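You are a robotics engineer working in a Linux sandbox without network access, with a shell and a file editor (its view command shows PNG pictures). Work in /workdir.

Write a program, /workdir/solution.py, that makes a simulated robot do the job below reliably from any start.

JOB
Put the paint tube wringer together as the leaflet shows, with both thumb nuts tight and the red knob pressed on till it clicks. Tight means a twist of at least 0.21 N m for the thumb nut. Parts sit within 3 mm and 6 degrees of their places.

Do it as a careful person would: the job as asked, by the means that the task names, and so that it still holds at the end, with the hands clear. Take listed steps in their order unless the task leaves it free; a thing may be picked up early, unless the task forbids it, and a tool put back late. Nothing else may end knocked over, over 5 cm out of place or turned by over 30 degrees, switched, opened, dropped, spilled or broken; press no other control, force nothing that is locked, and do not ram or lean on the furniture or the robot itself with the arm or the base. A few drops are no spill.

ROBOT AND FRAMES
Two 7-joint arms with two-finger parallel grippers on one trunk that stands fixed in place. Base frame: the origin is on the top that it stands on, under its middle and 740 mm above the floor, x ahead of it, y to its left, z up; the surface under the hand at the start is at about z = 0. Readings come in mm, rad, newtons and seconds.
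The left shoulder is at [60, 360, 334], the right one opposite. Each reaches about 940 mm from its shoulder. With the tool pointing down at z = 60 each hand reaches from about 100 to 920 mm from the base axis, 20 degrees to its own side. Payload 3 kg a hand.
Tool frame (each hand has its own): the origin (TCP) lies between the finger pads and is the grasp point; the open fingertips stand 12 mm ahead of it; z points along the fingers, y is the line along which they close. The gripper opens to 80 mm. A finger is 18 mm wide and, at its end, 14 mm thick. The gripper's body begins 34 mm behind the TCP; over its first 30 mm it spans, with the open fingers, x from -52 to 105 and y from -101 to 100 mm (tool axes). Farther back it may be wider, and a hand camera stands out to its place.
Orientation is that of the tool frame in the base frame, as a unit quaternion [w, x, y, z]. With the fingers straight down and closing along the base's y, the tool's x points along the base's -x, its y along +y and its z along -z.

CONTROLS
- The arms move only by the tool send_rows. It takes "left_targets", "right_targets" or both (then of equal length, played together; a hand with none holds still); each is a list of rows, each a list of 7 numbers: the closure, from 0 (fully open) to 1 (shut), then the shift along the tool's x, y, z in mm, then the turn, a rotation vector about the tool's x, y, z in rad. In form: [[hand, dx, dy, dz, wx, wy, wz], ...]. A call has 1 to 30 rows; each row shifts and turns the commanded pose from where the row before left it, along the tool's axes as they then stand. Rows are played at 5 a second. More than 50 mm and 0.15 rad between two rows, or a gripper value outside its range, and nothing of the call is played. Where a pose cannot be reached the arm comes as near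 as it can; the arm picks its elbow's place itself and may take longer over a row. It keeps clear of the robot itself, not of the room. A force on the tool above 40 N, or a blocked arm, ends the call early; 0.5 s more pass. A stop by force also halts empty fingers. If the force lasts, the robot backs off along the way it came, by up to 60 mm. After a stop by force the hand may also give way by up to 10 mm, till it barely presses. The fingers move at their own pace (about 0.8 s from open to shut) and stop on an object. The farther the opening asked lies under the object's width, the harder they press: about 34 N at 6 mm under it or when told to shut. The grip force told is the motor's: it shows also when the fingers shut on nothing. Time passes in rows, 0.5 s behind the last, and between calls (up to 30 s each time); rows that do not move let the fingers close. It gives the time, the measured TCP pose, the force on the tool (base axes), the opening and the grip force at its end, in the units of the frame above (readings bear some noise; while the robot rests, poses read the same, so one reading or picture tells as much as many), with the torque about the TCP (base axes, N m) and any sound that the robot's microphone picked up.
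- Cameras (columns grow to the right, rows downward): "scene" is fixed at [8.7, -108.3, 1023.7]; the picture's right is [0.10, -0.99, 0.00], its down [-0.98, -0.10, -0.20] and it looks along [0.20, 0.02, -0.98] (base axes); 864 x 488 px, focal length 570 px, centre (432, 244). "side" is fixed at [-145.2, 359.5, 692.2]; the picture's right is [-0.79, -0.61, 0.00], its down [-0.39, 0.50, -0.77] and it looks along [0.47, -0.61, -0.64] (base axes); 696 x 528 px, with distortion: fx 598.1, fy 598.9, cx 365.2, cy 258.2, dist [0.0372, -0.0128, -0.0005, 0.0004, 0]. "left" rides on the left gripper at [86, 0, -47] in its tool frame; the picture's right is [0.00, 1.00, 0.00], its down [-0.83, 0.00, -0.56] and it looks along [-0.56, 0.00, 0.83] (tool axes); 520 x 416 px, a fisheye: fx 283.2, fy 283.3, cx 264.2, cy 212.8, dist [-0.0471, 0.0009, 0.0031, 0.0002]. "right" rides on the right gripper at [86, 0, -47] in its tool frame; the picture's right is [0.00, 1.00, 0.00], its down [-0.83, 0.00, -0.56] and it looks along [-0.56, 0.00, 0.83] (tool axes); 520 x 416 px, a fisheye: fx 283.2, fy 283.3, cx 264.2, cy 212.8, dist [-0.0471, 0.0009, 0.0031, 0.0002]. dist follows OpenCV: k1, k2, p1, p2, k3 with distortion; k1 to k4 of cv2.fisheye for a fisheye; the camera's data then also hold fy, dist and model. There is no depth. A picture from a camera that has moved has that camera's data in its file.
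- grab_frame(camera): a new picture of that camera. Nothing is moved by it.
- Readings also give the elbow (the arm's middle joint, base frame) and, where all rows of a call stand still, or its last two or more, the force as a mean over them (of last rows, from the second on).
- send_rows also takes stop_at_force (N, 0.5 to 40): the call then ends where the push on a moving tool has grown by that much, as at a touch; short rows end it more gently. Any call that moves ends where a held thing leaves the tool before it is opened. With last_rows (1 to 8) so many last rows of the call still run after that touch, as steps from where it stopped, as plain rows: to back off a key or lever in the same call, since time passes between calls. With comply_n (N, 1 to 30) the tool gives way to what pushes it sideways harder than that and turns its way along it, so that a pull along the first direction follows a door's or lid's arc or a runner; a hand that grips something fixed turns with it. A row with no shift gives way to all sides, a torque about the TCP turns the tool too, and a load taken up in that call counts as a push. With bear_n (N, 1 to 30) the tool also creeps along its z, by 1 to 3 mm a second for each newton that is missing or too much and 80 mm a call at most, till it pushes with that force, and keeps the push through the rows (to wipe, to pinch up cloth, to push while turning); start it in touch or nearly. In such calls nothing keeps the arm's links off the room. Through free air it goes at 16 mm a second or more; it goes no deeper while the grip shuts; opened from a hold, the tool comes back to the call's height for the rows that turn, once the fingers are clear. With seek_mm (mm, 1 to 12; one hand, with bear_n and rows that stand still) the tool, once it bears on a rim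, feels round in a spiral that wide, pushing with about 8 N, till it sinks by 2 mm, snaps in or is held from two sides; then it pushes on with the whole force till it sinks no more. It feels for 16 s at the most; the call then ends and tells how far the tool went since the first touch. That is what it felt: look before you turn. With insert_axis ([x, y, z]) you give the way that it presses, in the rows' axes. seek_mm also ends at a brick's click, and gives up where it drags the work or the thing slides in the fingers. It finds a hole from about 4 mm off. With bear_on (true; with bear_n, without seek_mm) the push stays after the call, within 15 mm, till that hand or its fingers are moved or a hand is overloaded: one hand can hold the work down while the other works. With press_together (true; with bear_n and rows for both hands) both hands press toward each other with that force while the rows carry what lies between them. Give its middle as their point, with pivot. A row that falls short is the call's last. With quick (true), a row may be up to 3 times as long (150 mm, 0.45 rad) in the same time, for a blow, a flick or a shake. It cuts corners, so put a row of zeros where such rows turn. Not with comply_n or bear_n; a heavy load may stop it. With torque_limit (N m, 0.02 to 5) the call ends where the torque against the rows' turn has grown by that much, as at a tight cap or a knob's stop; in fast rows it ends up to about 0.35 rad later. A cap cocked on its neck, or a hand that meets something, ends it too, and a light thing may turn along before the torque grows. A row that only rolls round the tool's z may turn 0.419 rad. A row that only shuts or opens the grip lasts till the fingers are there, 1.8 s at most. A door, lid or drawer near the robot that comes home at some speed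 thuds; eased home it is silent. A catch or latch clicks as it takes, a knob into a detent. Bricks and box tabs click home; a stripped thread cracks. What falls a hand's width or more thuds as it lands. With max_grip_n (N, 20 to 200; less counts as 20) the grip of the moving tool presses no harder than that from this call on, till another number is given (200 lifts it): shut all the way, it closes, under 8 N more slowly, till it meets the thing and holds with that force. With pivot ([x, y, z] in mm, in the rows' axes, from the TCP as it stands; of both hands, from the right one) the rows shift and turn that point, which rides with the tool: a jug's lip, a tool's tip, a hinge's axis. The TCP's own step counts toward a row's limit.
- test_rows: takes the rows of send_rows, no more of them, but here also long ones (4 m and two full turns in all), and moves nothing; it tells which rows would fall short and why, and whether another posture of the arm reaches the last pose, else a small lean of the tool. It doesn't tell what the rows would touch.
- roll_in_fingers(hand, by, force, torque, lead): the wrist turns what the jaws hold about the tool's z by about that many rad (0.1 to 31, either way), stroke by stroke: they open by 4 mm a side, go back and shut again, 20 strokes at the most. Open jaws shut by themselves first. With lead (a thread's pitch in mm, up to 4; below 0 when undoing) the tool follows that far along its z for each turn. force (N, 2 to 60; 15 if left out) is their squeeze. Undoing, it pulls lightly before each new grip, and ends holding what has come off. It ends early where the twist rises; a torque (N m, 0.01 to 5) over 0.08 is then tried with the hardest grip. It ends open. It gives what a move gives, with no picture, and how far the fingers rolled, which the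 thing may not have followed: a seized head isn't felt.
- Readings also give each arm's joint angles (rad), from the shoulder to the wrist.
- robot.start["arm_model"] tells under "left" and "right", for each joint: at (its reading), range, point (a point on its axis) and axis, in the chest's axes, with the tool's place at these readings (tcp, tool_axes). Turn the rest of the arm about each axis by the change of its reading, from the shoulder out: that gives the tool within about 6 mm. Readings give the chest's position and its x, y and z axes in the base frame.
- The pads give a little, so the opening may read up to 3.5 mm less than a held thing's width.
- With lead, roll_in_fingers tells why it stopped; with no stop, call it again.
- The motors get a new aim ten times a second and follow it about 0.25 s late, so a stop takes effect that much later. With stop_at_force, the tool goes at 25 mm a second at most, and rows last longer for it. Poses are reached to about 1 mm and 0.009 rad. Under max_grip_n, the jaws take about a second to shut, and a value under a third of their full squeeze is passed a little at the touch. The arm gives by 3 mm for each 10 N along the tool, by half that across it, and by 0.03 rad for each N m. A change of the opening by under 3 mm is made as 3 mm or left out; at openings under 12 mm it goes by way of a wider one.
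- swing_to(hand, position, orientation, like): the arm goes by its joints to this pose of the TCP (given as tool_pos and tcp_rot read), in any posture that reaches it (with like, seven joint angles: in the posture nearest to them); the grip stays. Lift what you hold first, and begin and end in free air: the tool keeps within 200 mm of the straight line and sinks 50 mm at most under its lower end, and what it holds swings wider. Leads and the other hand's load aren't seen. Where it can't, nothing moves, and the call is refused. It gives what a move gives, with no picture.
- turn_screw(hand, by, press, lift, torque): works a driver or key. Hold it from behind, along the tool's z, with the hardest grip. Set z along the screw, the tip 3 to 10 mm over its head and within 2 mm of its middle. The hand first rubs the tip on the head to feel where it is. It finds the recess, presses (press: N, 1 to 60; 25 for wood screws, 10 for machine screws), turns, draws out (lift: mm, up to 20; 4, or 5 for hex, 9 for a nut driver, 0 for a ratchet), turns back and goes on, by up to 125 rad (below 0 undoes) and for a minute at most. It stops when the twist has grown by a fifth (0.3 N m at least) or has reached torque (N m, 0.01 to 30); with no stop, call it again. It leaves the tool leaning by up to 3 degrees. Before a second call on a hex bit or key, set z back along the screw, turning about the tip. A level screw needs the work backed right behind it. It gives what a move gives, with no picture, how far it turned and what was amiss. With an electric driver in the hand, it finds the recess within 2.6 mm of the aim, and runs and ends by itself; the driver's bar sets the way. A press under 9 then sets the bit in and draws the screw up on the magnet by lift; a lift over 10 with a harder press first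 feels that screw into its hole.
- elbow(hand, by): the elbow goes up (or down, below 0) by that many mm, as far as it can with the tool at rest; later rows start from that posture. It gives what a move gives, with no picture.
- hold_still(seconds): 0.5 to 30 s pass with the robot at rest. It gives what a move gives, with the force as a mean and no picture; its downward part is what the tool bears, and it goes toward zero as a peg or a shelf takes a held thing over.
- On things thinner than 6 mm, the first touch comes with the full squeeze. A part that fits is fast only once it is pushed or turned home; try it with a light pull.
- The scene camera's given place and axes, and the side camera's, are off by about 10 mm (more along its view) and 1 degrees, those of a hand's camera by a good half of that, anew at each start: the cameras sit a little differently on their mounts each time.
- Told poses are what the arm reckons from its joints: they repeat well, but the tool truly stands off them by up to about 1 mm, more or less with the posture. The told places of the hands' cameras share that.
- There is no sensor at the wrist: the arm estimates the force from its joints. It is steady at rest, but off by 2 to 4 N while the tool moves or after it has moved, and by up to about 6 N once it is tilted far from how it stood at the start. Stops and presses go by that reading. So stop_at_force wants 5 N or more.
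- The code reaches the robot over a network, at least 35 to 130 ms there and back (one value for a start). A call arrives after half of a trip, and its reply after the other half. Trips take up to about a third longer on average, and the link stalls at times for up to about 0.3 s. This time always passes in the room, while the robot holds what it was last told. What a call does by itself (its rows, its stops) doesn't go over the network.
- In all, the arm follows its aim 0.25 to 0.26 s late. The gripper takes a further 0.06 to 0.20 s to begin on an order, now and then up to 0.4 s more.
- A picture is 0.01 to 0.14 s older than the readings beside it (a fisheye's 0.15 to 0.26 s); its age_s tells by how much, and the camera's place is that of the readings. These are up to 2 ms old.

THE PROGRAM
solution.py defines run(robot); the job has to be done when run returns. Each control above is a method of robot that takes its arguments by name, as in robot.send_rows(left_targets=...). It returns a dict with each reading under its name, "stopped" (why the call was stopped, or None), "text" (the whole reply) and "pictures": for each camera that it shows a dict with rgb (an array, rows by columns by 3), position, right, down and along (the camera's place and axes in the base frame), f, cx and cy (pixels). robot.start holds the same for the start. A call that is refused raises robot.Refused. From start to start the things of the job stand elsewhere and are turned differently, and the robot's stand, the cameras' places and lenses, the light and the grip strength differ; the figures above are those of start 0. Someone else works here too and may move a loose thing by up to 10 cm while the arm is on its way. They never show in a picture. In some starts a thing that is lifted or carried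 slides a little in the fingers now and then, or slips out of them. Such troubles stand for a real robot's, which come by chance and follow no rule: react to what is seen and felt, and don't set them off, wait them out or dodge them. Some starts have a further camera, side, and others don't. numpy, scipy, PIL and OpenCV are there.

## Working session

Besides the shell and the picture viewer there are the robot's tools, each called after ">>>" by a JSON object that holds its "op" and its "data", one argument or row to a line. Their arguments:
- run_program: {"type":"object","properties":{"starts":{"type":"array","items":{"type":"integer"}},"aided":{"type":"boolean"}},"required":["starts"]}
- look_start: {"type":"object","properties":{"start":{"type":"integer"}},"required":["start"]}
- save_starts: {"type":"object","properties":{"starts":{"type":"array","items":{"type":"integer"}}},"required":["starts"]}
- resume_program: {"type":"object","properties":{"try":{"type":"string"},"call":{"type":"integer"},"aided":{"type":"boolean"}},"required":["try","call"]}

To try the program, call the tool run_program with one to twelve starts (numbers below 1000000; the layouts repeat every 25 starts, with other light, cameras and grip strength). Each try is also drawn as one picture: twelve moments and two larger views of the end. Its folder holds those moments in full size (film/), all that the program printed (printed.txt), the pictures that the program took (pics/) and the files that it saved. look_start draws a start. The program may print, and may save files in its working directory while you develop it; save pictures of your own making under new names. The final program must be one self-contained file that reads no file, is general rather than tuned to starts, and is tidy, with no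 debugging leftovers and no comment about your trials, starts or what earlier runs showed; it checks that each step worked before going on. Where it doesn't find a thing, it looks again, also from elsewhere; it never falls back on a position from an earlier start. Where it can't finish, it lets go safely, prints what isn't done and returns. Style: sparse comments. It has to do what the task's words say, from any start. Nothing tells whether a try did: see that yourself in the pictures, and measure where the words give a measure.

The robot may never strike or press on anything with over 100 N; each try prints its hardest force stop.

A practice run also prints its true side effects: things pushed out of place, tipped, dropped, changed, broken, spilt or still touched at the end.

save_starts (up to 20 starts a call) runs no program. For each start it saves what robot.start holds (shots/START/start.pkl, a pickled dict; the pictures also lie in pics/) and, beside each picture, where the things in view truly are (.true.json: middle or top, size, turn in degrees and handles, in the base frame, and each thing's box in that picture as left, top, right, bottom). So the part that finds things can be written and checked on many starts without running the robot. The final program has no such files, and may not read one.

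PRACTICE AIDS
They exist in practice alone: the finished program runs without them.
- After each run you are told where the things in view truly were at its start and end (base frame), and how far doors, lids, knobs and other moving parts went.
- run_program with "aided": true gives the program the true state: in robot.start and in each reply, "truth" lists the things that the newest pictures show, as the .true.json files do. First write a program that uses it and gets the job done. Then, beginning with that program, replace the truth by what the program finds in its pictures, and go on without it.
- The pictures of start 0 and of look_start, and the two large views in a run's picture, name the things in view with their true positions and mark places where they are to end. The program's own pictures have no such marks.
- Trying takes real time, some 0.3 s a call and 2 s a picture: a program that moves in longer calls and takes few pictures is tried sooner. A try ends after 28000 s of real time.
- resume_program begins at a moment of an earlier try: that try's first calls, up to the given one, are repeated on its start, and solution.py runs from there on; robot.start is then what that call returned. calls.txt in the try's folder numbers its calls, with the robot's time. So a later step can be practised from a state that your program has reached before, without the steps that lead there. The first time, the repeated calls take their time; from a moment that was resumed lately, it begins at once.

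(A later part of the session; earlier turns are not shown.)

```bash
cd /workdir; cat src/a_math.py src/b_kin.py src/c_room.py src/d_arm.py
```

```text
"""Puts the paint tube wringer together, guided by the hand cameras. Lengths are in mm."""
import contextlib
import copy
from itertools import product

import cv2
import numpy as np
from scipy.linalg import block_diag
from scipy.spatial.transform import Rotation

EX, EY, EZ = np.eye(3)
HAND_DOWN = np.diag([-1.0, 1.0, -1.0, 1.0])


class Failed(Exception):
    """Something did not work out, and may be tried again."""


class Stuck(Exception):
    """The job cannot be finished."""


# ---------------------------------------------------------------- poses

def turn(axis, angle):
    x, y, z = axis / np.linalg.norm(axis)
    k = np.array([[0, -z, y], [z, 0, -x], [-y, x, 0]])
    angle = np.asarray(angle, float)[..., None, None]
    return np.eye(3) + np.sin(angle) * k + (1 - np.cos(angle)) * (k @ k)


def pose(position=(0, 0, 0), rotation=np.eye(3)):
    position = np.asarray(position, float)
    out = np.zeros(np.broadcast_shapes(position.shape[:-1], rotation.shape[:-2]) + (4, 4))
    out[..., :3, :3], out[..., :3, 3], out[..., 3, 3] = rotation, position, 1
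    return out


def shift(x=0.0, y=0.0, z=0.0):
    return pose((x, y, z))


def spin(axis, degrees):
    return pose(rotation=turn(axis, np.radians(degrees)))


def inverse(t):
    return np.linalg.inv(t)


def rotate(rotation, vector):
    return np.einsum('...ij,...j->...i', rotation, vector)


def carry(t, points):
    return np.asarray(points, float) @ t[:3, :3].T + t[:3, 3]


def rotvec(rotation):
    return Rotation.from_matrix(rotation).as_rotvec()


def nudge(step):
    return pose(step[..., :3], Rotation.from_rotvec(step[..., 3:]).as_matrix())


def between(a, b, fraction):
    w = rotvec(a[:3, :3].T @ b[:3, :3])
    return pose(a[:3, 3] + fraction * (b[:3, 3] - a[:3, 3]),
                a[:3, :3] @ Rotation.from_rotvec(fraction * w).as_matrix())


def apart(a, b):
    """Distance and angle in degrees between two poses."""
    return (np.linalg.norm(a[:3, 3] - b[:3, 3]),
            np.degrees(np.linalg.norm(rotvec(a[:3, :3].T @ b[:3, :3]))))


def sampled(waypoints, step):
    out = [waypoints[0]]
    for a, b in zip(waypoints, waypoints[1:]):
        distance, angle = apart(a, b)
        n = max(1, int(np.ceil(max(distance, 2 * angle) / step)))
        out += [between(a, b, (i + 1) / n) for i in range(n)]
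    return np.array(out)


def stand_off(tool, outer):
    """How far an empty hand has to keep back, to pass a part when its fingers close askew to the way from outer."""
    way = (outer - tool)[:3, 3]
    return pose(-20 * abs(tool[:3, 1] @ way) / max(np.linalg.norm(way), 5) * tool[:3, 2])


def heading(t):
    return np.degrees(np.arctan2(-t[0, 1], t[1, 1]))


# ---------------------------------------------------------------- kinematics

def angle_about(axis, a, b):
    return np.arctan2(np.cross(a, b) @ axis, (a * b).sum(-1) - (a @ axis) * (b @ axis))


def two_turns(outer, inner, a, b, branch):
    """Angles about two crossing axes that together take vector a to vector b."""
    c, normal = outer @ inner, np.cross(outer, inner)
    u = (c * (a @ inner) - b @ outer) / (c * c - 1)
    v = (c * (b @ outer) - a @ inner) / (c * c - 1)
    w = branch * np.sqrt(((a * a).sum(-1) - u * u - v * v - 2 * u * v * c) / (normal @ normal))
    middle = u[:, None] * outer + v[:, None] * inner + w[:, None] * normal
    return angle_about(outer, middle, b), angle_about(inner, a, middle)


class Chain:
    """One arm's joints, and the balls that stand for its links."""

    def __init__(self, start, side):
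        model = start['arm_model'][side]
        chest = pose(start['chest position'], np.array(start['chest axes']).T)
        self.rest = np.array(model['at'])
        self.low, self.high = np.array(model['range']).T
        self.points = carry(chest, model['point'])
        self.axes = np.array(model['axis']) @ chest[:3, :3].T
        self.axes /= np.linalg.norm(self.axes, axis=1)[:, None]
        self.tool = chest @ pose(model['tcp'], Rotation.from_matrix(np.array(model['tool_axes']).T).as_matrix())
        self.shoulder = self.points[1]
        self.foot = self.shoulder * [1, 1, 0]

        hand = 1 if side == 'right' else -1
        shoulder, elbow, wrist = self.points[[1, 3, 5]]
        across, bend, tilt = hand * self.axes[[1, 3, 5]]
        upper = (self.points[2] - shoulder) / np.linalg.norm(self.points[2] - shoulder)
        fore = self.axes[4] * np.sign(self.axes[4] @ (wrist - elbow))
        balls = [(0, self.foot + (2.5, 6.5 * hand, z), 95) for z in (50, 72, 95, 118)]
        balls += [(1, shoulder - z * EZ - y * across, 58) for z, y in ((130, 0), (85, 30), (45, 55), (0, 72), (0, 25))]
        balls += [(2, shoulder + z * upper + y * across, 58)
                  for z, y in ((0, 72), (0, 25), (50, 55), (100, 25), (150, 0), (200, 0))]
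        balls += [(3, shoulder + 255 * upper + 20 * bend, 66), (3, elbow + 55 * bend, 62), (4, elbow - 55 * bend, 62)]
        balls += [(5, wrist - z * fore + y * tilt, r) for z, y, r in (
            (330, -20, 66), (270, 0, 60), (215, 10, 58), (165, 50, 45), (115, 80, 38), (65, 85, 40), (0, 75, 54))]
        balls += [(6, wrist, 56)] + [(6, carry(self.tool, (0, 0, -z)), 56) for z in (165, 205, 245)]
        self.ball_link, self.ball_at, self.ball_radius = (np.array(column) for column in zip(*balls))
        self.trunk = np.flatnonzero(self.ball_link <= 2)
        self.upper = self.trunk[self.ball_link[self.trunk] > 0]
        self.far = np.flatnonzero(self.ball_link >= 5)[-7:]

    def links(self, q):
        out = [np.broadcast_to(np.eye(4), q.shape[:-1] + (4, 4))]
        for i, (point, axis) in enumerate(zip(self.points, self.axes)):
            rotation = turn(axis, q[..., i] - self.rest[i])
            out.append(out[-1] @ pose(point - rotation @ point, rotation))
        return np.stack(out, -3)

    def forward(self, q):
        return self.links(q)[..., 7, :, :] @ self.tool

    def balls(self, links):
        links = links[..., self.ball_link, :, :]
        return rotate(links[..., :3, :3], self.ball_at) + links[..., :3, 3]

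    def margin(self, q):
        return np.minimum(q - self.low, self.high - q).min(-1)

    def postures(self, target, spacing=0.06):
        """All joint sets that reach a tool pose, for a row of angles of the last joint."""
        last = np.arange(self.low[6], self.high[6], spacing)
        wrist_branch, shoulder_branch = np.repeat([[1, 1, -1, -1], [1, -1, 1, -1]], len(last), axis=1)
        d7 = np.tile(last, 4) - self.rest[6]
        (shoulder, elbow, wrist), axes = self.points[[1, 3, 5]], self.axes
        motion, unroll = target @ inverse(self.tool), turn(axes[6], -d7)
        outer = motion[:3, :3] @ unroll
        reach = shoulder - carry(motion, unroll @ (wrist - self.points[6]) + self.points[6])
        fore, upper = wrist - elbow, shoulder - elbow
        bent = angle_about(axes[3], upper, fore)
        with np.errstate(invalid='ignore'):
            cosine = (fore @ fore + upper @ upper - (reach ** 2).sum(-1)) / (2 * np.sqrt((fore @ fore) * (upper @ upper)))
            d4 = np.sign(bent) * np.arccos(cosine) - bent
            unbend = turn(axes[3], -d4)
            d5, d6 = two_turns(axes[4], axes[5], rotate(outer.transpose(0, 2, 1), reach), unbend @ upper - fore, wrist_branch)
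            inner = outer @ turn(axes[5], -d6) @ turn(axes[4], -d5) @ unbend
            d1, d2 = two_turns(axes[0], axes[1], np.tile(axes[2], (len(d7), 1)), inner @ axes[2], shoulder_branch)
            d3 = angle_about(axes[2], axes[3], turn(axes[1], -d2) @ turn(axes[0], -d1) @ inner @ axes[3])
            middle = (self.low + self.high) / 2
            q = np.stack([d1, d2, d3, d4, d5, d6, d7], -1) + self.rest
            q = (q - middle + np.pi) % (2 * np.pi) - np.pi + middle
            return q[self.margin(q) > 0]

    def approach(self, q, positions, rotation=None):
        """One step of least joint motion toward tool positions, and toward a rotation if one is given.
        A joint that meets its limit stays there."""
        links = self.links(q)
        tool = links[:, 7] @ self.tool
        axes = rotate(links[:, 1:, :3, :3], self.axes)
        points = rotate(links[:, 1:, :3, :3], self.points) + links[:, 1:, :3, 3]
        jacobian, error = np.cross(axes, tool[:, None, :3, 3] - points) / 300, (positions - tool[:, :3, 3]) / 300
        if rotation is not None:
            jacobian = np.concatenate([jacobian, axes], -1)
            error = np.c_[error, rotvec(rotation @ tool[:, :3, :3].transpose(0, 2, 1))]
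        step, free = np.zeros_like(q), np.ones_like(q)
        for _ in range(3):
            usable, left = jacobian * free[..., None], error - (step[:, None] @ jacobian)[:, 0]
            square = usable.transpose(0, 2, 1) @ usable + 1e-5 * np.eye(error.shape[1])
            wanted = q + step + rotate(usable, np.linalg.solve(square, left[..., None])[..., 0])
            step = np.clip(wanted, self.low, self.high) - q
            free *= (wanted > self.low) & (wanted < self.high)
            if free.all():
                break
        return q + step

    def follow(self, q, poses):
        """Joint sets along a row of tool poses, as the arm itself goes."""
        out = []
        for target in poses:
            for _ in range(2):
                q = self.approach(q, target[:3, 3], target[:3, :3])
            out.append(q)
        return np.stack(out, 1)

    def arc(self, start, goal, height, bow):
        """Joint waypoints near the straight line in joint space that carry the tool along at about a height."""
        fractions = np.array([[0.15], [0.38], [0.62], [0.85]])
        q, ends = start + fractions * (goal - start), self.forward(np.array([start, goal]))[:, :3, 3]
        points = ends[0] + (1.2 * fractions - 0.1) * (ends[1] - ends[0])
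        points[:, 2] = np.maximum(points[:, 2], height)
        outward = (points - self.foot) * [1, 1, 0]
        points += bow * np.sin(np.pi * fractions) * outward / np.linalg.norm(outward, axis=1)[:, None]
        for _ in range(8):
            q = np.clip(q + np.clip(self.approach(q, points) - q, -0.2, 0.2), self.low + 0.04, self.high - 0.04)
        return [*q, goal]


# ---------------------------------------------------------------- clearances

FAR = 60.0


class Boxes:
    """Oriented boxes, each given as (x0, x1, y0, y1, z0, z1)."""

    def __init__(self, *spans, poses=None, halves=None):
        if poses is None:
            spans = np.array(spans, float).reshape(-1, 3, 2)
            poses, halves = pose(spans.mean(2)), np.ptp(spans, axis=2) / 2
        self.poses, self.halves = poses, halves

    def at(self, t, grow=0.0):
        return Boxes(poses=t @ self.poses, halves=self.halves + grow)

    def __add__(self, other):
        return Boxes(poses=np.concatenate([self.poses, other.poses]), halves=np.concatenate([self.halves, other.halves]))

    def distances(self, point):
        return ball_gaps(point[None, None], 0, self.poses, self.halves)[0, 0]

    def without_near(self, point, distance):
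        keep = self.distances(point) > distance
        return Boxes(poses=self.poses[keep], halves=self.halves[keep])

    def lowest(self, tools):
        riding = tools[:, None] @ self.poses
        return (riding[..., 2, 3] - (np.abs(riding[..., 2, :3]) * self.halves).sum(-1)).min(1)

    def hide(self, points, eye):
        """Which points have a box between them and the eye."""
        rotations = self.poses[:, :3, :3]
        start = (eye - self.poses[:, None, :3, 3]) @ rotations
        with np.errstate(all='ignore'):
            a, b = ((side * self.halves[:, None] - start) / ((points - eye) @ rotations) for side in (1, -1))
        return (np.minimum(a, b).max(2, initial=0) < np.maximum(a, b).min(2, initial=0.995)).any(0)


CAMERA_AT = (86, 0, -47)
HAND_BODY = (Boxes((-20, 20, -100, 100, -46, -34), (-24, 24, -102, 102, -70, -46), (-31, 31, -102, 102, -100, -70),
                   (-40, 40, -80, 80, -155, -100), (-52, -24, -19, 19, -79, -43))
             + Boxes((-13, 13, -22, 22, -15, 15)).at(shift(87, 0, -62) @ spin(EY, -34))
             + Boxes((-28, 28, -6, 6, -5, 5)).at(shift(52, 0, -79) @ spin(EY, -22)))


def finger_boxes(opening):
    return Boxes(*[(-x, x, s * (opening / 2 + y0), s * (opening / 2 + y1), z0, z1) for s in (1, -1)
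                   for x, y0, y1, z0, z1 in ((9, 0, 14, -7, 12), (10, 6, 21, -18, -7), (11, 12, 28, -34, -18))])


def table_gap(tools, opening):
    """Room to spare over the table; the fingers, whose height is well known, need less than the body."""
    return np.minimum(HAND_BODY.lowest(tools) - 3, 5 * finger_boxes(opening).lowest(tools) - 5)


def squeeze(gap):
    return 5 * (1 - np.minimum(gap / 8, 1)) ** 2


def ball_gaps(centres, radii, poses, halves):
    """Gaps from balls (n, b) to boxes (n, k) or (k), as an array (n, b, k)."""
    local = (centres[:, None] - poses[..., None, :3, 3]) @ poses[..., :3, :3]
    outside = np.maximum(np.abs(local) - halves[:, None], 0)
    return (np.sqrt((outside ** 2).sum(-1)) - radii).transpose(0, 2, 1)


def box_gaps(tools, moving, fixed):
    """Least gap, by separating axes, between boxes riding on each tool pose and fixed boxes."""
    if len(tools) > 500:
        return np.r_[box_gaps(tools[:500], moving, fixed), box_gaps(tools[500:], moving, fixed)]
    riding = tools[:, None] @ moving.poses
    near = ball_gaps(riding[..., :3, 3], np.linalg.norm(moving.halves, axis=1), fixed.poses, fixed.halves)
    n, i, j = np.nonzero(near < FAR / 2)
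    a, b, ha, hb = riding[n, i], fixed.poses[j], moving.halves[i], fixed.halves[j]
    back = a[:, :3, :3].transpose(0, 2, 1)
    r, t = back @ b[:, :3, :3], rotate(back, b[:, :3, 3] - a[:, :3, 3])
    size = np.abs(r)
    one, two = [1, 2, 0], [2, 0, 1]
    faces = np.maximum(np.abs(t) - ha - rotate(size, hb),
                       np.abs(rotate(r.transpose(0, 2, 1), t)) - hb - rotate(size.transpose(0, 2, 1), ha))
    edges = (np.abs(t[:, two, None] * r[:, one] - t[:, one, None] * r[:, two])
             - ha[:, one, None] * size[:, two] - ha[:, two, None] * size[:, one]
             - hb[:, None, one] * size[:, :, two] - hb[:, None, two] * size[:, :, one])
    edges = np.where(size < 0.999, edges / np.sqrt(np.maximum(1 - r * r, 1e-6)), -FAR)
    near[n, i, j] = np.maximum(faces.max(1), edges.max((1, 2)))
    return np.minimum(near.min((1, 2)), FAR)


class Space:
    """What one arm, with a given hand shape, has to keep clear of."""

    def __init__(self, arm, other, obstacles, hand):
        self.chain, self.obstacles, self.hand = arm.chain, obstacles, hand
        self.other = (other.chain.balls(other.chain.links(other.q)),
                      other.chain.ball_radius + np.where(other.chain.ball_link > 0, 18, 0))
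        self.obstacles += HAND_BODY.at(other.tool, 25)

    def hand_gap(self, tools):
        foot = self.chain.ball_link == 0
        centres = np.r_[self.other[0], self.chain.ball_at[foot]]
        radii = np.r_[self.other[1], self.chain.ball_radius[foot]]
        robot = ball_gaps(centres[None], radii, tools[:, None] @ self.hand.poses, self.hand.halves).min((1, 2))
        return np.minimum(box_gaps(tools, self.hand, self.obstacles), robot)

    def arm_gap(self, q):
        chain = self.chain
        links = chain.links(q)
        balls, radii = chain.balls(links), chain.ball_radius
        moving = chain.ball_link > 1
        room = ball_gaps(balls[:, moving], radii[moving], self.obstacles.poses, self.obstacles.halves)
        other = np.linalg.norm(balls[:, moving, None] - self.other[0], axis=-1) - radii[moving, None] - self.other[1]
        own = (np.linalg.norm(balls[:, chain.far, None] - balls[:, None, chain.trunk], axis=-1)
               - radii[chain.far, None] - radii[chain.trunk])
        hand = ball_gaps(balls[:, chain.upper], radii[chain.upper],
                         (links[:, 7] @ chain.tool)[:, None] @ self.hand.poses, self.hand.halves)
        gaps = [room.min((1, 2)) - 10, other.min((1, 2)), own.min((1, 2)), hand.min((1, 2)) - 8]
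        return np.minimum(np.min(gaps, 0), FAR)

    def gap(self, q):
        return np.minimum(self.arm_gap(q), self.hand_gap(self.chain.forward(q)))

    def ways(self, path):
        """Postures at the start of a straight-lined tool path that can follow it, and their costs."""
        chain = self.chain
        q = chain.postures(path[0])
        q = q[chain.margin(q) > 0.02]
        if len(q):
            q = q[self.arm_gap(q) > 0]
        if not len(q):
            return q, np.zeros(0)
        poses = sampled(path, 14)
        track = chain.follow(q, poses)
        margin = chain.margin(track).min(1)
        stride = np.abs(np.diff(track, axis=1)).max((1, 2), initial=0)
        good = (np.abs(chain.forward(track) - poses).max((1, 2, 3)) < 0.3) & (stride < 0.3)
        q, track, margin, stride = q[good], track[good], margin[good], stride[good]
        if not len(q):
            return q, np.zeros(0)
        gap = np.min([self.arm_gap(track[:, i]) for i in {0, len(poses) // 2, len(poses) - 1}], 0)
        elbow = chain.balls(chain.links(q))[:, chain.ball_link == 3, 2].min(1)
        cost = (6 * (1 - np.minimum(margin / 0.2, 1)) ** 2 + 4 * (margin < 0.02) + 4 * (1 - np.minimum(gap / 30, 1)) ** 2
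                + 15 * np.maximum(stride - 0.08, 0) + np.maximum(560 - elbow, 0) / 120)
        return q[gap > 0], cost[gap > 0]

    def route(self, start, goal, loaded, random):
        """Joint waypoints from one posture to another, with more room the farther from both ends."""
        chain = self.chain
        ends = np.array([start, goal])
        end_gaps, end_tools = self.gap(ends), chain.forward(ends)[:, :3, 3]
        low = np.minimum(end_tools.min(0) - 10, (-20, -np.inf, 120))
        high = np.maximum(end_tools.max(0) + 10, (np.inf, np.inf, 620))

        def free(a, b):
            n = int(np.abs(b - a).max() / 0.035) + 2
            line = a + np.linspace(0, 1, n)[:, None] * (b - a)
            for q in (line[::6], line):
                tools = chain.forward(q)
                away = np.linalg.norm(tools[:, None, :3, 3] - end_tools, axis=2)
                need = np.minimum((np.minimum(0.7 * end_gaps, end_gaps - 1) + 0.1 * away).min(1), 22)
                if ((tools[:, 2, 2] > 0).any() or (tools[:, :3, 3] < low).any() or (tools[:, :3, 3] > high).any()
                        or (self.gap(q) < need).any()):
                    return False
            return True

        line = chain.forward(np.linspace(start, goal, 11))[:, :3, 3]
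        tame = np.linalg.norm(line - np.linspace(*end_tools, 11), axis=1).max() < (45 if loaded else 150)
        if tame and free(start, goal):
            return [goal]
        for height, bow in sorted(product((100, 150, 200, 270), (0, 70, 140)), key=sum):
            path = chain.arc(start, goal, height, bow)
            if all(free(a, b) for a, b in zip([start] + path, path)):
                return path
        if free(start, goal):
            return [goal]
        trees = [[[start]], [[goal]]]
        for i in range(700):
            grown, other = trees[i % 2], trees[1 - i % 2]
            aim = start + random.random() * (goal - start) + random.normal(size=7) * random.uniform(0.1, 1.0)
            aim = np.clip(aim, chain.low + 0.03, chain.high - 0.03)
            near = min(grown, key=lambda branch: np.linalg.norm(branch[-1] - aim))
            aim = near[-1] + (aim - near[-1]) * min(1, random.uniform(0.15, 1.0) / np.linalg.norm(aim - near[-1]))
            if not free(near[-1], aim):
                continue
            grown.append(near + [aim])
            meet = min(other, key=lambda branch: np.linalg.norm(branch[-1] - aim))
            if free(aim, meet[-1]):
                path = grown[-1] + meet[::-1]
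                path = path[::-1] if i % 2 else path
                out, at = [], 0
                while at < len(path) - 1:
                    at = next(k for k in range(len(path) - 1, at, -1) if k == at + 1 or free(path[at], path[k]))
                    out.append(path[at])
                return out
        return None


# ---------------------------------------------------------------- arm control

class Arm:
    def __init__(self, robot, side):
        self.robot, self.side = robot, side
        self.chain = Chain(robot.start, side)
        self.lens = np.eye(4)
        self.calibrated = False
        self.parked = np.eye(4)
        self.closure = 0.0
        self.held = self.in_hand = self.as_taken = self.held_width = None
        self.way_out = []
        self.clicked = False
        self.read(robot.start)

    def read(self, reply):
        self.reply = reply
        w, x, y, z = reply[self.side + '_tcp_rot']
        self.tool = pose(reply[self.side + '_tool_pos'], Rotation.from_quat([x, y, z, w]).as_matrix())
        self.q = np.array(reply[self.side + '_joint angles'])
        self.width = reply[self.side + '_gripper_width']
        self.force = np.array(reply[self.side + '_wrist_force'])
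        heard = reply.get('text', '').partition('heard:')[2].partition('\n')[0]
        self.clicked |= 'click' in heard or 'snap' in heard
        return reply['stopped']

    def rows(self, waypoints, speed):
        rows, at = [], self.tool
        for target in waypoints:
            distance, angle = apart(at, target)
            n = max(1, int(np.ceil(max(distance / (speed / 5), angle / min(8, speed / 10)))))
            for i in range(n):
                step = inverse(between(at, target, i / n)) @ between(at, target, (i + 1) / n)
                rows.append([self.closure, *step[:3, 3].tolist(), *rotvec(step[:3, :3]).tolist()])
            at = target
        return rows

    def play(self, rows, **options):
        for i in range(0, len(rows), 30):
            if self.read(self.robot.send_rows(**{self.side + '_targets': rows[i:i + 30]}, **options)):
                break
        return self.reply['stopped']

    def still(self, count=1):
        return [[self.closure] + [0.0] * 6] * count

    def move(self, *waypoints, speed=100, **options):
        return self.play(self.rows(waypoints, speed) + self.still(), **options)

    def feel_to(self, target):
        """Goes on gently, and fails at a touch well short of the target."""
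        self.way_out.append(self.tool)
        back = np.eye(4) if self.held else stand_off(target, self.tool)
        detour = [back @ self.tool, back @ target] if np.linalg.norm(back[:3, 3]) > 2 else []
        if self.move(*detour, target, speed=50, stop_at_force=8) and apart(self.tool, target)[0] > 2.5:
            raise Failed(f'the {self.side} hand met something on its way')

    def back_out(self):
        if self.way_out and not self.held:
            back = stand_off(self.tool, self.way_out[-1])
            if np.linalg.norm(back[:3, 3]) > 2:
                self.way_out = [back @ tool for tool in self.way_out + [self.tool]]
        while self.way_out:
            target = self.way_out.pop()
            if self.move(target, speed=50, stop_at_force=15):
                self.move(target, speed=25, stop_at_force=25)

    def settle_at(self, target, speed, tolerance):
        for attempt in range(5):
            if self.move(target, speed=speed):
                raise Failed(f'the {self.side} hand was stopped: {self.reply["stopped"]}')
            if max(apart(self.tool, target)) < tolerance + 0.1 * attempt:
                return
        if max(apart(self.tool, target)) > 2:
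            raise Failed(f'the {self.side} hand cannot reach its pose')

    def can_follow(self, waypoints):
        text = self.robot.test_rows(**{self.side + '_targets': self.rows(waypoints, 100)[:30]})['text']
        return 'would fall short' not in text

    def open_to(self, width, **options):
        self.closure = float(np.clip(1 - width / 80, 0, 1))
        self.play(self.still(), **options)

    def press(self, way, force, seek):
        self.play(self.still(10), bear_n=force, seek_mm=seek, insert_axis=(way @ self.tool[:3, :3]).tolist())

    def roll(self, **options):
        """Turns what is between the fingers clockwise, and tells whether the torque asked for was reached."""
        stopped = self.read(self.robot.roll_in_fingers(hand=self.side, **options))
        self.closure = 1 - self.width / 80
        print('  roll:', options, self.tool[2, 3], self.reply.get('fingers rolled'), stopped)  # dbg
        return 'torque asked for' in str(stopped)

    def swing(self, q, target=None):
        """Goes straight in joint space, in hops short enough for the arm to make no detour. Tells if it got there."""
        chain, line = self.chain, np.linspace(self.q, q, 11)
        track = chain.forward(line)[:, :3, 3]
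        bulge = np.linalg.norm(track - np.linspace(track[0], track[-1], 11), axis=1).max()
        if bulge < 100 and track[:, 2].min() > min(track[0, 2], track[-1, 2]) - 25:
            goal = chain.forward(q) if target is None else target
            x, y, z, w = Rotation.from_matrix(goal[:3, :3]).as_quat().tolist()
            try:
                if self.read(self.robot.swing_to(hand=self.side, position=goal[:3, 3].tolist(),
                                                 orientation=[w, x, y, z], like=q.tolist())):
                    raise Failed(f'the {self.side} arm was stopped: {self.reply["stopped"]}')
                reached, wanted = chain.balls(chain.links(np.array([self.q, q])))
                return np.linalg.norm(reached - wanted, axis=1).max() < 60
            except self.robot.Refused:
                if np.abs(q - self.q).max() < 0.3:
                    return False
        return self.swing(line[5]) and self.swing(q, target)

    def links(self):
        upper = self.chain.ball_link > 0
        return Boxes(poses=pose(self.chain.balls(self.chain.links(self.q))[upper]),
                     halves=np.outer(self.chain.ball_radius[upper], [0.85] * 3))
```

```bash
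cd /workdir; cat src/e_shapes.py src/f_kinds.py src/g_view.py
```

```text
# ---------------------------------------------------------------- shapes

class Piece:
    """A convex prism or cone over an outline; a rim is only an edge, such as the mouth of a hole."""

    def __init__(self, outline, start, end, along_y=False, smooth=False, rim=False, taper=1.0):
        outline = np.asarray(outline, float)
        n, middle = len(outline), outline.mean(0)
        a, b = np.c_[outline, np.full(n, start)], np.c_[middle + taper * (outline - middle), np.full(n, end)]
        out, up = np.cross(np.roll(a, -1, 0) - a, b - a), np.tile(EZ * np.sign(end - start), (n, 1))
        out *= np.sign(((a - a.mean(0)) * out).sum()) / np.linalg.norm(out, axis=1)[:, None]
        order = [0, 2, 1] if along_y else [0, 1, 2]
        self.rim, self.round = rim, smooth
        self.corners = np.r_[a, b][:, order]
        self.normals = np.r_[out, up[:1], -up[:1]][:, order]
        self.levels = np.r_[(out * a).sum(1), up[0] @ b[0], -up[0] @ a[0]]
        edges = [np.stack([b, np.roll(b, -1, 0), up if rim else out, up], 1)]
        if not rim:
            edges += [np.stack([a, np.roll(a, -1, 0), out, -up], 1), np.stack([a, b, out, np.roll(out, 1, 0)], 1)]
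        self.edges = np.concatenate(edges)[..., order]
        self.smooth = (np.arange(len(self.edges)) >= 2 * n) & smooth


def ring(x, y, radius, n=24):
    angles = np.arange(n) * 2 * np.pi / n
    return np.c_[x + radius * np.cos(angles), y + radius * np.sin(angles)]


def cuboid(x0, x1, y0, y1, z0, z1):
    return Piece([(x0, y0), (x1, y0), (x1, y1), (x0, y1)], z0, z1)


def rod(x, y, radius, start, end, along_y=False, end_radius=None):
    return Piece(ring(x, y, radius), start, end, along_y, smooth=True, taper=(end_radius or radius) / radius)


def hole(x, y, radius, inside, mouth, along_y=False):
    return Piece(ring(x, y, radius, 16), inside, mouth, along_y, rim=True)


class Shape:
    """A union of pieces, with points spread along its outer edges. A turn about its axis does not show."""

    def __init__(self, pieces, step, axis=None):
        self.axis = axis
        self.solids = [piece for piece in pieces if not piece.rim]
        columns = []
        for piece in pieces:
            start, end = piece.edges[:, 0], piece.edges[:, 1]
            length = np.linalg.norm(end - start, axis=1)
            counts = np.maximum(1, np.round(length / step)).astype(int)
            edge = np.repeat(np.arange(len(counts)), counts)
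            points = start[edge] + (end - start)[edge] * np.concatenate([(np.arange(n) + 0.5) / n for n in counts])[:, None]
            keep = np.ones(len(points), bool)
            for solid in self.solids:
                if solid is not piece and not piece.rim:
                    keep &= (points @ solid.normals.T - solid.levels).max(1) > (-0.05 if piece.round else 0.05)
            edge = edge[keep]
            columns.append((points[keep], ((end - start) / length[:, None])[edge], piece.edges[edge, 2:], piece.smooth[edge]))
        self.points, self.tangents, self.faces, self.smooth = (np.concatenate(c) for c in zip(*columns))
        self.corners = np.concatenate([solid.corners for solid in self.solids])
        faces = [np.sort(np.ptp(solid.corners, axis=0))[1:].prod() for solid in self.solids]
        self.cores = np.concatenate([0.4 * solid.corners.mean(0) + 0.6 * solid.corners[::len(solid.corners) // 8][:8]
                                     for solid, face in zip(self.solids, faces) if face > 0.25 * max(faces)])
        self.middle = (self.corners.min(0) + self.corners.max(0)) / 2
        self.radius = np.linalg.norm(self.corners - self.middle, axis=1).max()

    def hides(self, points, eye):
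        hidden = np.zeros(len(points), bool)
        rays = eye - points
        for solid in self.solids:
            slope = rays @ solid.normals.T
            with np.errstate(all='ignore'):
                t = (solid.levels - 0.08 - points @ solid.normals.T) / slope
            hidden |= np.where(slope < 0, t, 0).max(1) < np.where(slope > 0, t, 1).min(1)
        return hidden

    def facing(self, eye):
        front = np.einsum('nfi,ni->nf', self.faces, eye - self.points) > 0
        index = np.flatnonzero(np.where(self.smooth, front[:, 0] != front[:, 1], front.any(1)))
        return index[~self.hides(self.points[index], eye)]


# The frame's origin lies on the table under the middle of the rollers; y runs along them.
SIDES = (1, -1)
TOP, STUD_X, STUD_Y, STUD_TOP, PEG_X, PEG_Y, PEG_TOP = 91.0, 17.0, 45.0, 110.0, -43.0, 17.0, 57.3
FRAME_SHAPE = Shape(
    [cuboid(-71.7, 44.7, -74.9, 74.9, 0, 8.4), cuboid(-10.3, 10.3, 49.7, 53.6, 32, 56)]
    + [Piece([(t * 4.6, 8.4), (t * 4.6, TOP - 3), (t * 6.3, TOP), (t * 25.8, TOP), (t * 25.8, 8.4)], s * 40.4, s * 49.7, True)
       for s in SIDES for t in SIDES]
    + [piece for s in SIDES for piece in (
        cuboid(-4.6, 4.6, s * 40.4, s * 49.7, 8.4, 39.7), rod(s * STUD_X, s * STUD_Y, 3.1, TOP, STUD_TOP - 0.4),
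        rod(PEG_X, s * PEG_Y, 7.9, 8.4, 50), rod(PEG_X, s * PEG_Y, 2.2, 50, PEG_TOP))], 2.5)
FRAME_BOXES = Boxes((-72, 45, -75, 75, 0, 8.5), *[(x - 4, x + 4, s * 60, s * 68, 8, 10.5) for x in (-62.4, 33.8) for s in SIDES],
                    (-11, 11, 50, 54, 30, 57), *[span for s in SIDES for span in (
    (-26, -4.5, s * 40, s * 50, 0, TOP), (4.5, 26, s * 40, s * 50, 0, TOP), (-5, 5, s * 40, s * 50, 0, 40),
    (s * STUD_X - 3, s * STUD_X + 3, s * 42, s * 48, TOP, STUD_TOP + 1),
    (PEG_X - 8, PEG_X + 8, s * 9, s * 25, 0, 50), (PEG_X - 3, PEG_X + 3, s * 14, s * 20, 50, PEG_TOP))])
CRADLE_BOXES = Boxes((-50, 50, -49, 49, -24, -18), (-50, 50, 40, 49, -24, 3), (-50, 50, -49, -40, -24, 3))
CHOCK_BOXES = Boxes((-30, 30, -16, 44, -29, -24), (-30, 30, -16, -12.5, -29, -13), (-30, 30, 0.5, 13, -29, -5))
LEAFLET_SHAPE = Shape([Piece([(0, 0), (2, 0), (162, 265), (160, 265)], -210, 210, True)], 8)
LEAFLET_BOXES = (Boxes((0, 8, -212, 212, 0, 312)).at(spin(EY, 31)) + Boxes((20, 200, -212, 212, 0, 30), (90, 200, -212, 212, 0, 150)))
FOOT_BOXES = Boxes((-156, 8, -96, 96, 0, 16), (-135, 0, -68, 68, 0, 100), (0, 66, -45, 45, 0, 140), (-55, 45, -62, 62, 0, 140))
MAST_BOXES = Boxes((-48, 48, -48, 48, 0, 40), (-110, 66, -32, 32, 40, 85), (-30, 30, -25, 25, 0, 1200))


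# ---------------------------------------------------------------- the parts

def grip(point, yaw, lean, depth):
    """Tool pose with the given point that far ahead of the TCP; at yaw 0 the fingers close along y."""
    return shift(*point) @ spin(EZ, yaw) @ spin(EY, -lean) @ HAND_DOWN @ shift(z=-depth)


def low_grip(x, y, yaw, lean, tip):
    """A grip whose fingertips end at the given height."""
    angle = np.radians(lean)
    return grip((x, y, tip + 6 * np.cos(angle) + 9 * abs(np.sin(angle))), yaw, lean, 6)


def patch(x=(0, 0), y=(0, 0), z=(0, 0)):
    return np.array(list(product(*(np.linspace(low, high, int((high - low) / 1.5) + 1) for low, high in (x, y, z)))))


class Pinch:
    """A pair of faces that the fingers can close on, given as points midway between them."""

    def __init__(self, points, yaw, width, cost=0.0):
        self.points, self.yaw, self.width, self.cost = points, yaw, width, cost

    def holds(self, random, count):
        rotations = (turn(EZ, np.radians(self.yaw + 180 * random.integers(2, size=count)))
                     @ turn(EY, random.uniform(-np.pi, np.pi, count)))
        return pose(random.choice(self.points, count), rotations) @ pose(random.uniform((-8, 0, -11), (8, 0, 0), (count, 3)))

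    def rate(self, holds, middle):
        """Centres tool poses on the faces. Tells what each costs for a small or lopsided contact, and its skew."""
        local = (self.points - holds[:, None, :3, 3]) @ holds[:, :3, :3]
        touched = (np.abs(local[..., 0]) < 8) & (np.abs(local[..., 2] - 2.5) < 8.5)
        shares = touched / np.maximum(touched.sum(1, keepdims=True), 1)
        contact = np.minimum(touched.sum(1) / (np.abs(self.points - self.points.mean(0)) < 8.3).all(1).sum(), 1)
        costs = self.cost + 4 * (1 - contact) + 50 * (contact < 0.25) + np.linalg.norm(shares @ self.points - middle, axis=1) / 10
        skews = np.cross(holds[:, :3, 1], turn(EZ, np.radians(self.yaw)) @ EY)
        return holds @ pose(np.outer((shares * local[..., 1]).sum(1), EY)), costs, skews


class Kind:
    """grips: (cost, tool pose, width) fit for mounting; pinches: only fit for shifting or turning the part.
    pick_turns, seat_turns: (cost, turn) that leave the part as good as unchanged.
    entries: (cost, shifts off the seat from free air to where the part is let go).
    rests: (how often it has to be turned before it can be mounted, pose on the table)."""

    def __init__(self, name, colour, shape, boxes, grips, pinches, pick_turns, seat_turns, entries, tilts, holder=None):
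        self.name, self.colour, self.shape, self.boxes, self.grips, self.pinches = name, colour, shape, boxes, grips, pinches
        self.pick_turns, self.seat_turns, self.entries = pick_turns, seat_turns, entries
        self.rests = [(stage, shift(z=-carry(tilt, shape.corners)[:, 2].min()) @ tilt) for stage, tilt in tilts]
        self.stocked = self.rests[0][1] if holder is None else shift(z=holder)

    def lie(self, place):
        """The entry of rests that a place comes nearest to."""
        return max(self.rests, key=lambda rest: max(rest[1][2, :3] @ (place @ twist)[2, :3] for _, twist in self.pick_turns))

    def stage(self, place):
        return self.lie(place)[0]


def leans(limit):
    return [(0.4 * (lean / 15) ** 2, lean) for lean in range(-limit, limit + 1, 15)]


UPRIGHT = (0, np.eye(4))
HALF_TURNS = [(0, spin(EZ, 0)), (0, spin(EZ, 180))]
YAWS = [(0, spin(EZ, angle)) for angle in range(0, 360, 15)]
ROLLS = [((angle / 20) ** 2, spin(EY, angle)) for angle in (0, 10, -10, 20, -20, 32, -32, 45, -45)]


def roller(name, end, height, drops):
    shape = Shape([rod(0, 0, 11.9, -35, 35, True)] + [piece for s, tip in ((1, 49.5), (-1, end)) for piece in (
        rod(0, 0, 7.5, s * 35, s * 39.2, True, 3.9), rod(0, 0, 3.9, s * 39.2, s * (tip - 1), True),
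        rod(0, 0, 3.9, s * (tip - 1), s * tip, True, 2.9))], 2, EY)
    return Kind(
        name, 'grey', shape, Boxes((-12, 12, -35, 35, -12, 12), (-4, 4, -end, 49.5, -4, 4)),
        [(abs(y) / 15 + abs(lean) / 15, grip((0, y, 0), yaw, lean, 3), 24)
         for yaw in (90, -90) for y in (0, 7, -7, 12, -12) for lean in (0, 8, -8, 20, -20)],
        [Pinch(patch(y=(-30, 30)), 90, 24)], ROLLS, ROLLS,
        [(drop / 4, [shift(0, -0.4, z) for z in (116 - height, 100 - height, drop)]) for drop in drops], [UPRIGHT], 24)


LONG_ROLLER = roller('long roller', 68.2, 44, (0, 6, 11, 16))
SHORT_ROLLER = roller('short roller', 49.5, 68, (0,))
LONG_AXLE = Shape([rod(0, 0, 3.9, -65, -55, True)], 0.2, EY)
BLOCK = Kind(
    'brass block', 'brass',
    Shape([cuboid(-8.9, 8.9, s * 5.35, s * 8.7, 4.1, 18) for s in SIDES] + [cuboid(-4, 4, -5.35, 5.35, 0, 18)], 1),
    Boxes((-9, 9, -8.6, 8.6, 0, 18)),
    [(cost + tip / 2.5 - 1, low_grip(0, 0, 0, lean, tip), 17) for cost, lean in leans(30) for tip in (2.5, 7)],
    [Pinch(patch(x=(-9, 9), z=(4, 18)), 0, 17), Pinch(patch(y=(-8.5, 8.5), z=(4, 18)), 90, 18, 1)],
    HALF_TURNS, HALF_TURNS, [(drop / 6, [shift(z=40), shift(z=23), shift(z=drop)]) for drop in (4, 8.5)],
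    [UPRIGHT, (1, spin(EY, 90)), (1, spin(EX, 90)), (2, spin(EY, 180))])
BRIDGE = Kind(
    'bridge plate', 'blue',
    Shape([Piece([(s * 19.5 + 6.6 * np.cos(a), t * 49.6 + 6.6 * np.sin(a))
                  for k, (s, t) in enumerate(((1, 1), (-1, 1), (-1, -1), (1, -1)))
                  for a in np.pi / 2 * (k + np.arange(4) / 3)], 0, 7.8, smooth=True)]
          + [hole(s * STUD_X, s * STUD_Y, 3.2, *levels) for s in SIDES for levels in ((6.8, 7.8), (1, 0))], 2),
    Boxes((-26, 26, -56, 56, 0, 8)),
    [(2 * cost + abs(y) / 10, low_grip(0, y, 90, lean, 1.3), 52) for y in (0, 15, -15) for cost, lean in leans(30)],
    [Pinch(patch(y=(-45, 45), z=(0, 8)), 90, 52)],
    HALF_TURNS, HALF_TURNS, [(0, [shift(z=36), shift(z=23), shift()])],
    [UPRIGHT, (1, spin(EX, 90)), (2, spin(EX, 180))])
NUT = Kind(
    'thumb nut', 'black',
    Shape([rod(0, 0, 13.7, 4.5, 15), rod(0, 0, 7, 0, 4.5), hole(0, 0, 3.6, 14, 15), hole(0, 0, 3.6, 1, 0)], 1.2, EZ),
    Boxes((-14, 14, -14, 14, 0, 15)),
    [(0, low_grip(0, 0, 0, 0, 2.5), 28)], [Pinch(patch(x=(-3, 3), z=(5, 14.5)), 0, 28)],
    YAWS, YAWS, [(0, [shift(z=30), shift(z=15), shift()])], [UPRIGHT, (1, spin(EY, 90)), (2, spin(EY, 180))])
GUIDE = Kind(
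    'tube guide', 'steel',
    Shape([cuboid(-26, 26, s * 24.9, s * 28, 0, 16) for s in SIDES] + [cuboid(-26, 26, -24.9, 24.9, 0, 6.2)]
          + [hole(0, s * PEG_Y, 3.1, *levels) for s in SIDES for levels in ((5.2, 6.2), (1, 0))], 1.6),
    Boxes((-26, 26, -28, 28, 0, 6), (-26, 26, 25, 28, 0, 16), (-26, 26, -28, -25, 0, 16)),
    [(abs(lean) / 20 - x / 12 + tip / 5, low_grip(x, 0, yaw, lean * s, tip), 56)
     for yaw, s in ((0, 1), (180, -1)) for x in (-5, -10, -15, -19) for lean in (0, 4, 8, 14, 22) for tip in (2, 6)],
    [Pinch(patch(x=(-24, 24), z=(0, 16)), 0, 56), Pinch(patch(y=(-26, 26), z=(0, 6)), 90, 52, 1),
     Pinch(patch((-24, 24), (26.5, 26.5), (6, 16)), 0, 3, 2)],
    HALF_TURNS, HALF_TURNS[:1], [(cost, [shift(x, 0, z), shift(x + 1, 0, 11), shift(z=11), shift()])
                                 for cost, x, z in ((0, -16, 24), (2, -13, 24), (4, -12, 14))],
    [UPRIGHT, (1, spin(EY, 90)), (1, spin(EX, 90)), (2, spin(EY, 180))])
KNOB = Kind(
    'red knob', 'red',
    Shape([rod(0, 0, 22.6, -11.8, 0, True), rod(0, 0, 8.9, 0, 14, True), hole(0, 0, 5, 13, 14, True)], 1.6, EY),
    Boxes((-24, 24, -12, 0, -24, 24), (-9, 9, 0, 14, -9, 9)),
    [(abs(lean - 25) / 20, grip((0, -8, 0), yaw, s * lean, 6), 47) for yaw, s in ((90, 1), (-90, -1))
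     for lean in (10, 17, 25, 35, 45)],
    [Pinch(patch(y=(-11, -1), z=(-4, 4)), 90, 47), Pinch(patch((-8, 8), (-6, -6), (12, 22)), 0, 12, 1)],
    ROLLS + [(4, spin(EY, angle)) for angle in range(60, 301, 30)], ROLLS, [(0, [shift(y=-36), shift(y=-22), shift()])],
    [UPRIGHT, (0, spin(EX, -45)), (0, spin(EX, -90)), (1, spin(EX, 90))], 29)

STEPS = [(LONG_ROLLER, shift(z=44)), (SHORT_ROLLER, shift(z=68)),
         (BLOCK, shift(0, STUD_Y, 72)), (BLOCK, shift(0, -STUD_Y, 72)), (BRIDGE, shift(z=TOP)),
         (NUT, shift(STUD_X, STUD_Y, TOP + 8)), (NUT, shift(-STUD_X, -STUD_Y, TOP + 8)),
         (GUIDE, shift(PEG_X, 0, 50)), (KNOB, shift(0, -67, 44))]


class Part:
    def __init__(self, kind, place):
        self.kind, self.place = kind, place
        self.mounted, self.cleared, self.shifts = False, False, 0

    @property
    def middle(self):
        return carry(self.place, self.kind.shape.middle)


# ---------------------------------------------------------------- pictures

# Limits of greenness and of warmth.
COLOURS = {'table': (0.125, 9, -0.36, 0.12), 'blue': (-0.12, 9, -9, -0.42), 'red': (-9, -0.2, 0.5, 9),
           'brass': (0.12, 9, 0.25, 9), 'grey': (-0.15, 0.11, -0.32, 0.36), 'steel': (-0.16, 0.11, -0.32, 0.54),
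           'black': (-0.18, 0.11, -0.32, 0.7)}


def chroma(rgb):
    """Greenness and warmth of each pixel, with the light's cast taken out by way of the green table."""
    red, green, blue = cv2.split(np.log(cv2.GaussianBlur(rgb.astype(np.float32), (0, 0), 0.8) + 20))
    greenness, warmth = green - (red + blue) / 2, red - blue + 0.13
    table = (greenness > 0.15) & (np.abs(warmth) < 0.35)
    return cv2.merge([greenness, warmth - np.float32(np.median(warmth[table]) if table.mean() > 0.02 else 0)])


class View:
    """A picture from a hand camera, with the pose that the arm had."""

    def __init__(self, picture, arm, other):
        self.arm, self.tool, self.opening = arm, arm.tool, arm.width
        axes = np.array([picture[key] for key in ('right', 'down', 'along')]).T
        self.told = pose(carry(arm.tool, CAMERA_AT), Rotation.from_matrix(axes).as_matrix())
        self.focal = np.array([picture['f'], picture['fy']])
        self.centre = np.array([picture['cx'], picture['cy']])
        self.distortion = np.r_[picture['dist'][::-1], 1]
        self.rgb = picture['rgb']
        self.tones = cv2.GaussianBlur(16 * np.sqrt(self.rgb.astype(np.float32) + 6), (0, 0), 0.6)
        self.chroma = chroma(self.rgb)
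        dx, dy = (cv2.Sobel(self.tones, -1, *order) / 8 for order in ((1, 0), (0, 1)))
        tensor = np.stack([(dx * dx).sum(-1), 2 * (dx * dy).sum(-1), (dy * dy).sum(-1)], -1)
        self.lines = cv2.GaussianBlur(tensor / (tensor[..., :1] + tensor[..., 2:] + 36), (0, 0), 0.8)
        self.robot = ((HAND_BODY + finger_boxes(arm.width)).at(arm.tool) + HAND_BODY.at(other.tool)
                     + arm.links() + other.links()).without_near(self.told[:3, 3], 20)

    @property
    def camera(self):
        return self.told @ self.arm.lens

    def pixels(self, local):
        radius = np.maximum(np.hypot(local[..., 0], local[..., 1]), 1e-9)
        angle = np.arctan2(radius, local[..., 2])
        scale = np.minimum(angle, 1.5) * np.polyval(self.distortion, np.minimum(angle, 1.5) ** 2) / radius
        return local[..., :2] * scale[..., None] * self.focal + self.centre

    def project(self, points):
        return self.pixels(carry(inverse(self.camera), points))

    def inside(self, pixels, border=4):
        size = np.array(self.rgb.shape[1::-1]) - 1
        return (((pixels > border) & (pixels < size - border)).all(-1)
                & (np.linalg.norm(pixels - size / 2, axis=-1) < 0.53 * size[0]))

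    def sees(self, points, blockers):
        seen = self.inside(self.project(points))
        seen[seen] = ~(self.robot + blockers).hide(points[seen], self.camera[:3, 3])
        return seen

    def shows(self, shape, place, blockers):
        return self.sees(carry(place, shape.points[::5]), blockers).mean() > 0.4

    def colour(self, name, pixels):
        """How surely each pixel has the named colour."""
        values, limits = self.sample(self.chroma, pixels), np.reshape(COLOURS[name], (2, 2))
        return np.clip(0.5 + np.minimum(values - limits[:, 0], limits[:, 1] - values).min(-1) / 0.07, 0, 1)

    def sample(self, image, pixels):
        pixels = pixels.astype(np.float32)
        return cv2.remap(image, pixels[..., 0], pixels[..., 1], cv2.INTER_LINEAR, borderMode=cv2.BORDER_REPLICATE)

    def find_edges(self, pixels, normals, reach):
        """Offset along each normal to the most likely edge, and that edge's strength."""
        steps = np.arange(-reach - 1, reach + 1.01, 0.5)
        lines = pixels[:, None] + normals[:, None] * steps[:, None]
        sideways = (normals[:, ::-1] * [1, -1])[:, None]
        profile = sum(self.sample(self.tones, lines + k * sideways) for k in (-1.3, 0, 1.3)) / 3
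        slope = np.linalg.norm(profile[:, 2:] - profile[:, :-2], axis=2)
        before, here, after, steps = slope[:, :-2], slope[:, 1:-1], slope[:, 2:], steps[2:-2]
        peak = (here >= after) & (here > before)
        k = np.argmax(peak * np.minimum(here, 20) * np.exp(-0.5 * (steps / (0.6 * reach)) ** 2), 1)
        a, b, c, found = (array[np.arange(len(k)), k] for array in (before, here, after, peak))
        return steps[k] + 0.5 * np.clip(0.5 * (a - c) / np.minimum(a - 2 * b + c, -1e-6), -1, 1), b * found

    def outline(self, shape, place, blockers):
        """The shape's visible edge points: index, place and slopes of the projection, normals in the picture."""
        local = inverse(self.camera) @ place
        index = shape.facing(inverse(local)[:3, 3])
        index = index[self.sees(carry(place, shape.points[index]), blockers)]
        points = carry(local, shape.points[index])
        slopes = np.stack([self.pixels(points + 0.05 * axis) - self.pixels(points) for axis in np.eye(3)], -1) / 0.05
        along = rotate(slopes, shape.tangents[index] @ local[:3, :3].T)
        return index, points, slopes, along[:, ::-1] * [1, -1] / np.maximum(np.linalg.norm(along, axis=1), 1e-9)[:, None]

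    def match(self, shape, place, pivot, blockers, reach):
        """For the shape's visible edge points: how they move with the pivot and the lens, offsets, weights."""
        index, points, slopes, normals = self.outline(shape, place, blockers)
        if not len(index):
            return np.zeros((0, 12)), np.zeros(0), np.zeros(0)
        # From close by, a pixel is finer than the shape is known.
        grain = max(1, 150 / np.linalg.norm(points.mean(0)))
        offsets, strength = self.find_edges(self.pixels(points), normals, round(2 * grain * reach) / 2)
        push = np.einsum('ni,nij->nj', normals, slopes) / grain
        own = push @ (inverse(self.camera) @ pivot)[:3, :3]
        levers = carry(inverse(pivot) @ self.camera, points)
        jacobian = np.c_[own, np.cross(levers, own), -push, -np.cross(points, push)]
        return jacobian, offsets / grain, np.clip((strength - 2) / 6, 0, 1)

    def evidence(self, shape, colour, place, shifts, blockers):
        """For the shape moved by each shift: sums and counts of edges along it, its colour in it and round it."""
        index, points, slopes, normals = (column[::1 + len(column) // 150] for column in self.outline(shape, place, blockers))
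        cores = carry(place, shape.cores)
        cores = cores[self.sees(cores, blockers)]
        if len(index) < 6 or len(cores) < 3:
            return np.zeros((2, 3, len(shifts)))
        pixels = self.project(carry(self.camera, points) + shifts[:, None])
        edges = (self.sample(self.lines, pixels) * np.c_[normals[:, 0] ** 2, normals.prod(1), normals[:, 1] ** 2]).sum(-1)
        layers = edges, np.ones_like(edges), np.zeros_like(edges)
        if colour:
            back, aside = inverse(place) @ self.camera, rotate(np.linalg.pinv(slopes), 3 * normals)
            rim = [(pixels + 3 * side * normals)[:, ~shape.hides(carry(back, 3 * (points + side * aside)), back[:3, 3])]
                   for side in SIDES]
            layers = (edges, self.colour(colour, self.project(cores + shifts[:, None])),
                      self.colour(colour, np.concatenate(rim + [pixels[:, :1]], 1)))
        return np.array([[layer.sum(1) for layer in layers], [np.full(len(shifts), layer.shape[1]) for layer in layers]])


def twist(t):
    return np.r_[t[:3, 3], rotvec(t[:3, :3])]


def fit(shape, place, views, blockers, spread, reach, pivot=None, expected=None, lens_spread=()):
    """Fits a shape's edges to the pictures. The spread, in mm and degrees along the pivot's axes, tells how far
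    it may lie from where it is expected. With lens_spread the camera's mount is fitted too. Each view gets slack
    for the arm's own error, and along its line of sight for the error in the shape's size.
    Returns the place and the share of its edge points that lie on an edge."""
    arm, expected = views[0].arm, place if expected is None else expected
    pivot = shift(*carry(place, shape.middle)) if pivot is None else pivot
    free, slack = 6 + len(lens_spread), np.zeros((len(views), 3))
    sights = [(carry(place, shape.middle) - view.camera[:3, 3]) @ pivot[:3, :3] * 0.25 / shape.radius for view in views]
    stiffness = inverse(block_diag(
        np.diag(np.r_[spread, lens_spread] * np.tile([1, 1, 1] + [np.pi / 180] * 3, 2)[:free]) ** 2,
        *(np.outer(sight, sight) + np.eye(3) * (0.4 if len(views) > 1 else 0.01) ** 2 for sight in sights)))
    for reach in [r for r in (20, 14, 10, 8, 6, 4, 4, 3, 3) if r <= reach] + [2, 2, 1.5]:
        matches = [view.match(shape, shift(*pivot[:3, :3] @ own) @ place, pivot, blockers, reach) for view, own in zip(views, slack)]
        jacobian, offsets, strength = (np.concatenate(column) for column in zip(*matches))
        if len(offsets) < 8:
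            return expected, 0.0
        trust = np.concatenate([np.full(len(m[1]), min(1, 60 / max(len(m[1]), 1))) for m in matches]) / 0.4 ** 2
        drift = np.r_[np.r_[twist(inverse(pivot) @ place @ inverse(expected) @ pivot), twist(arm.lens)][:free], slack.ravel()]
        jacobian, step = np.c_[jacobian[:, :free], block_diag(*(m[0][:, :3] for m in matches))], np.zeros(len(drift))
        for _ in range(6):
            misfit = offsets - jacobian @ step
            weight = trust * strength / (1 + (misfit / max(0.4, reach / 5)) ** 2)
            step = np.linalg.solve((jacobian.T * weight) @ jacobian + stiffness, jacobian.T @ (weight * offsets) - stiffness @ drift)
        place = pivot @ nudge(step[:6]) @ inverse(pivot) @ place
        slack += step[free:].reshape(-1, 3)
        if shape.axis is not None:
            place = place @ nudge(np.r_[0, 0, 0, shape.axis * (twist(inverse(place) @ expected)[3:] @ shape.axis)])
        if lens_spread:
            arm.lens = arm.lens @ nudge(step[6:12])
    return place, float(np.mean(strength * (np.abs(misfit) < 0.8)))
```

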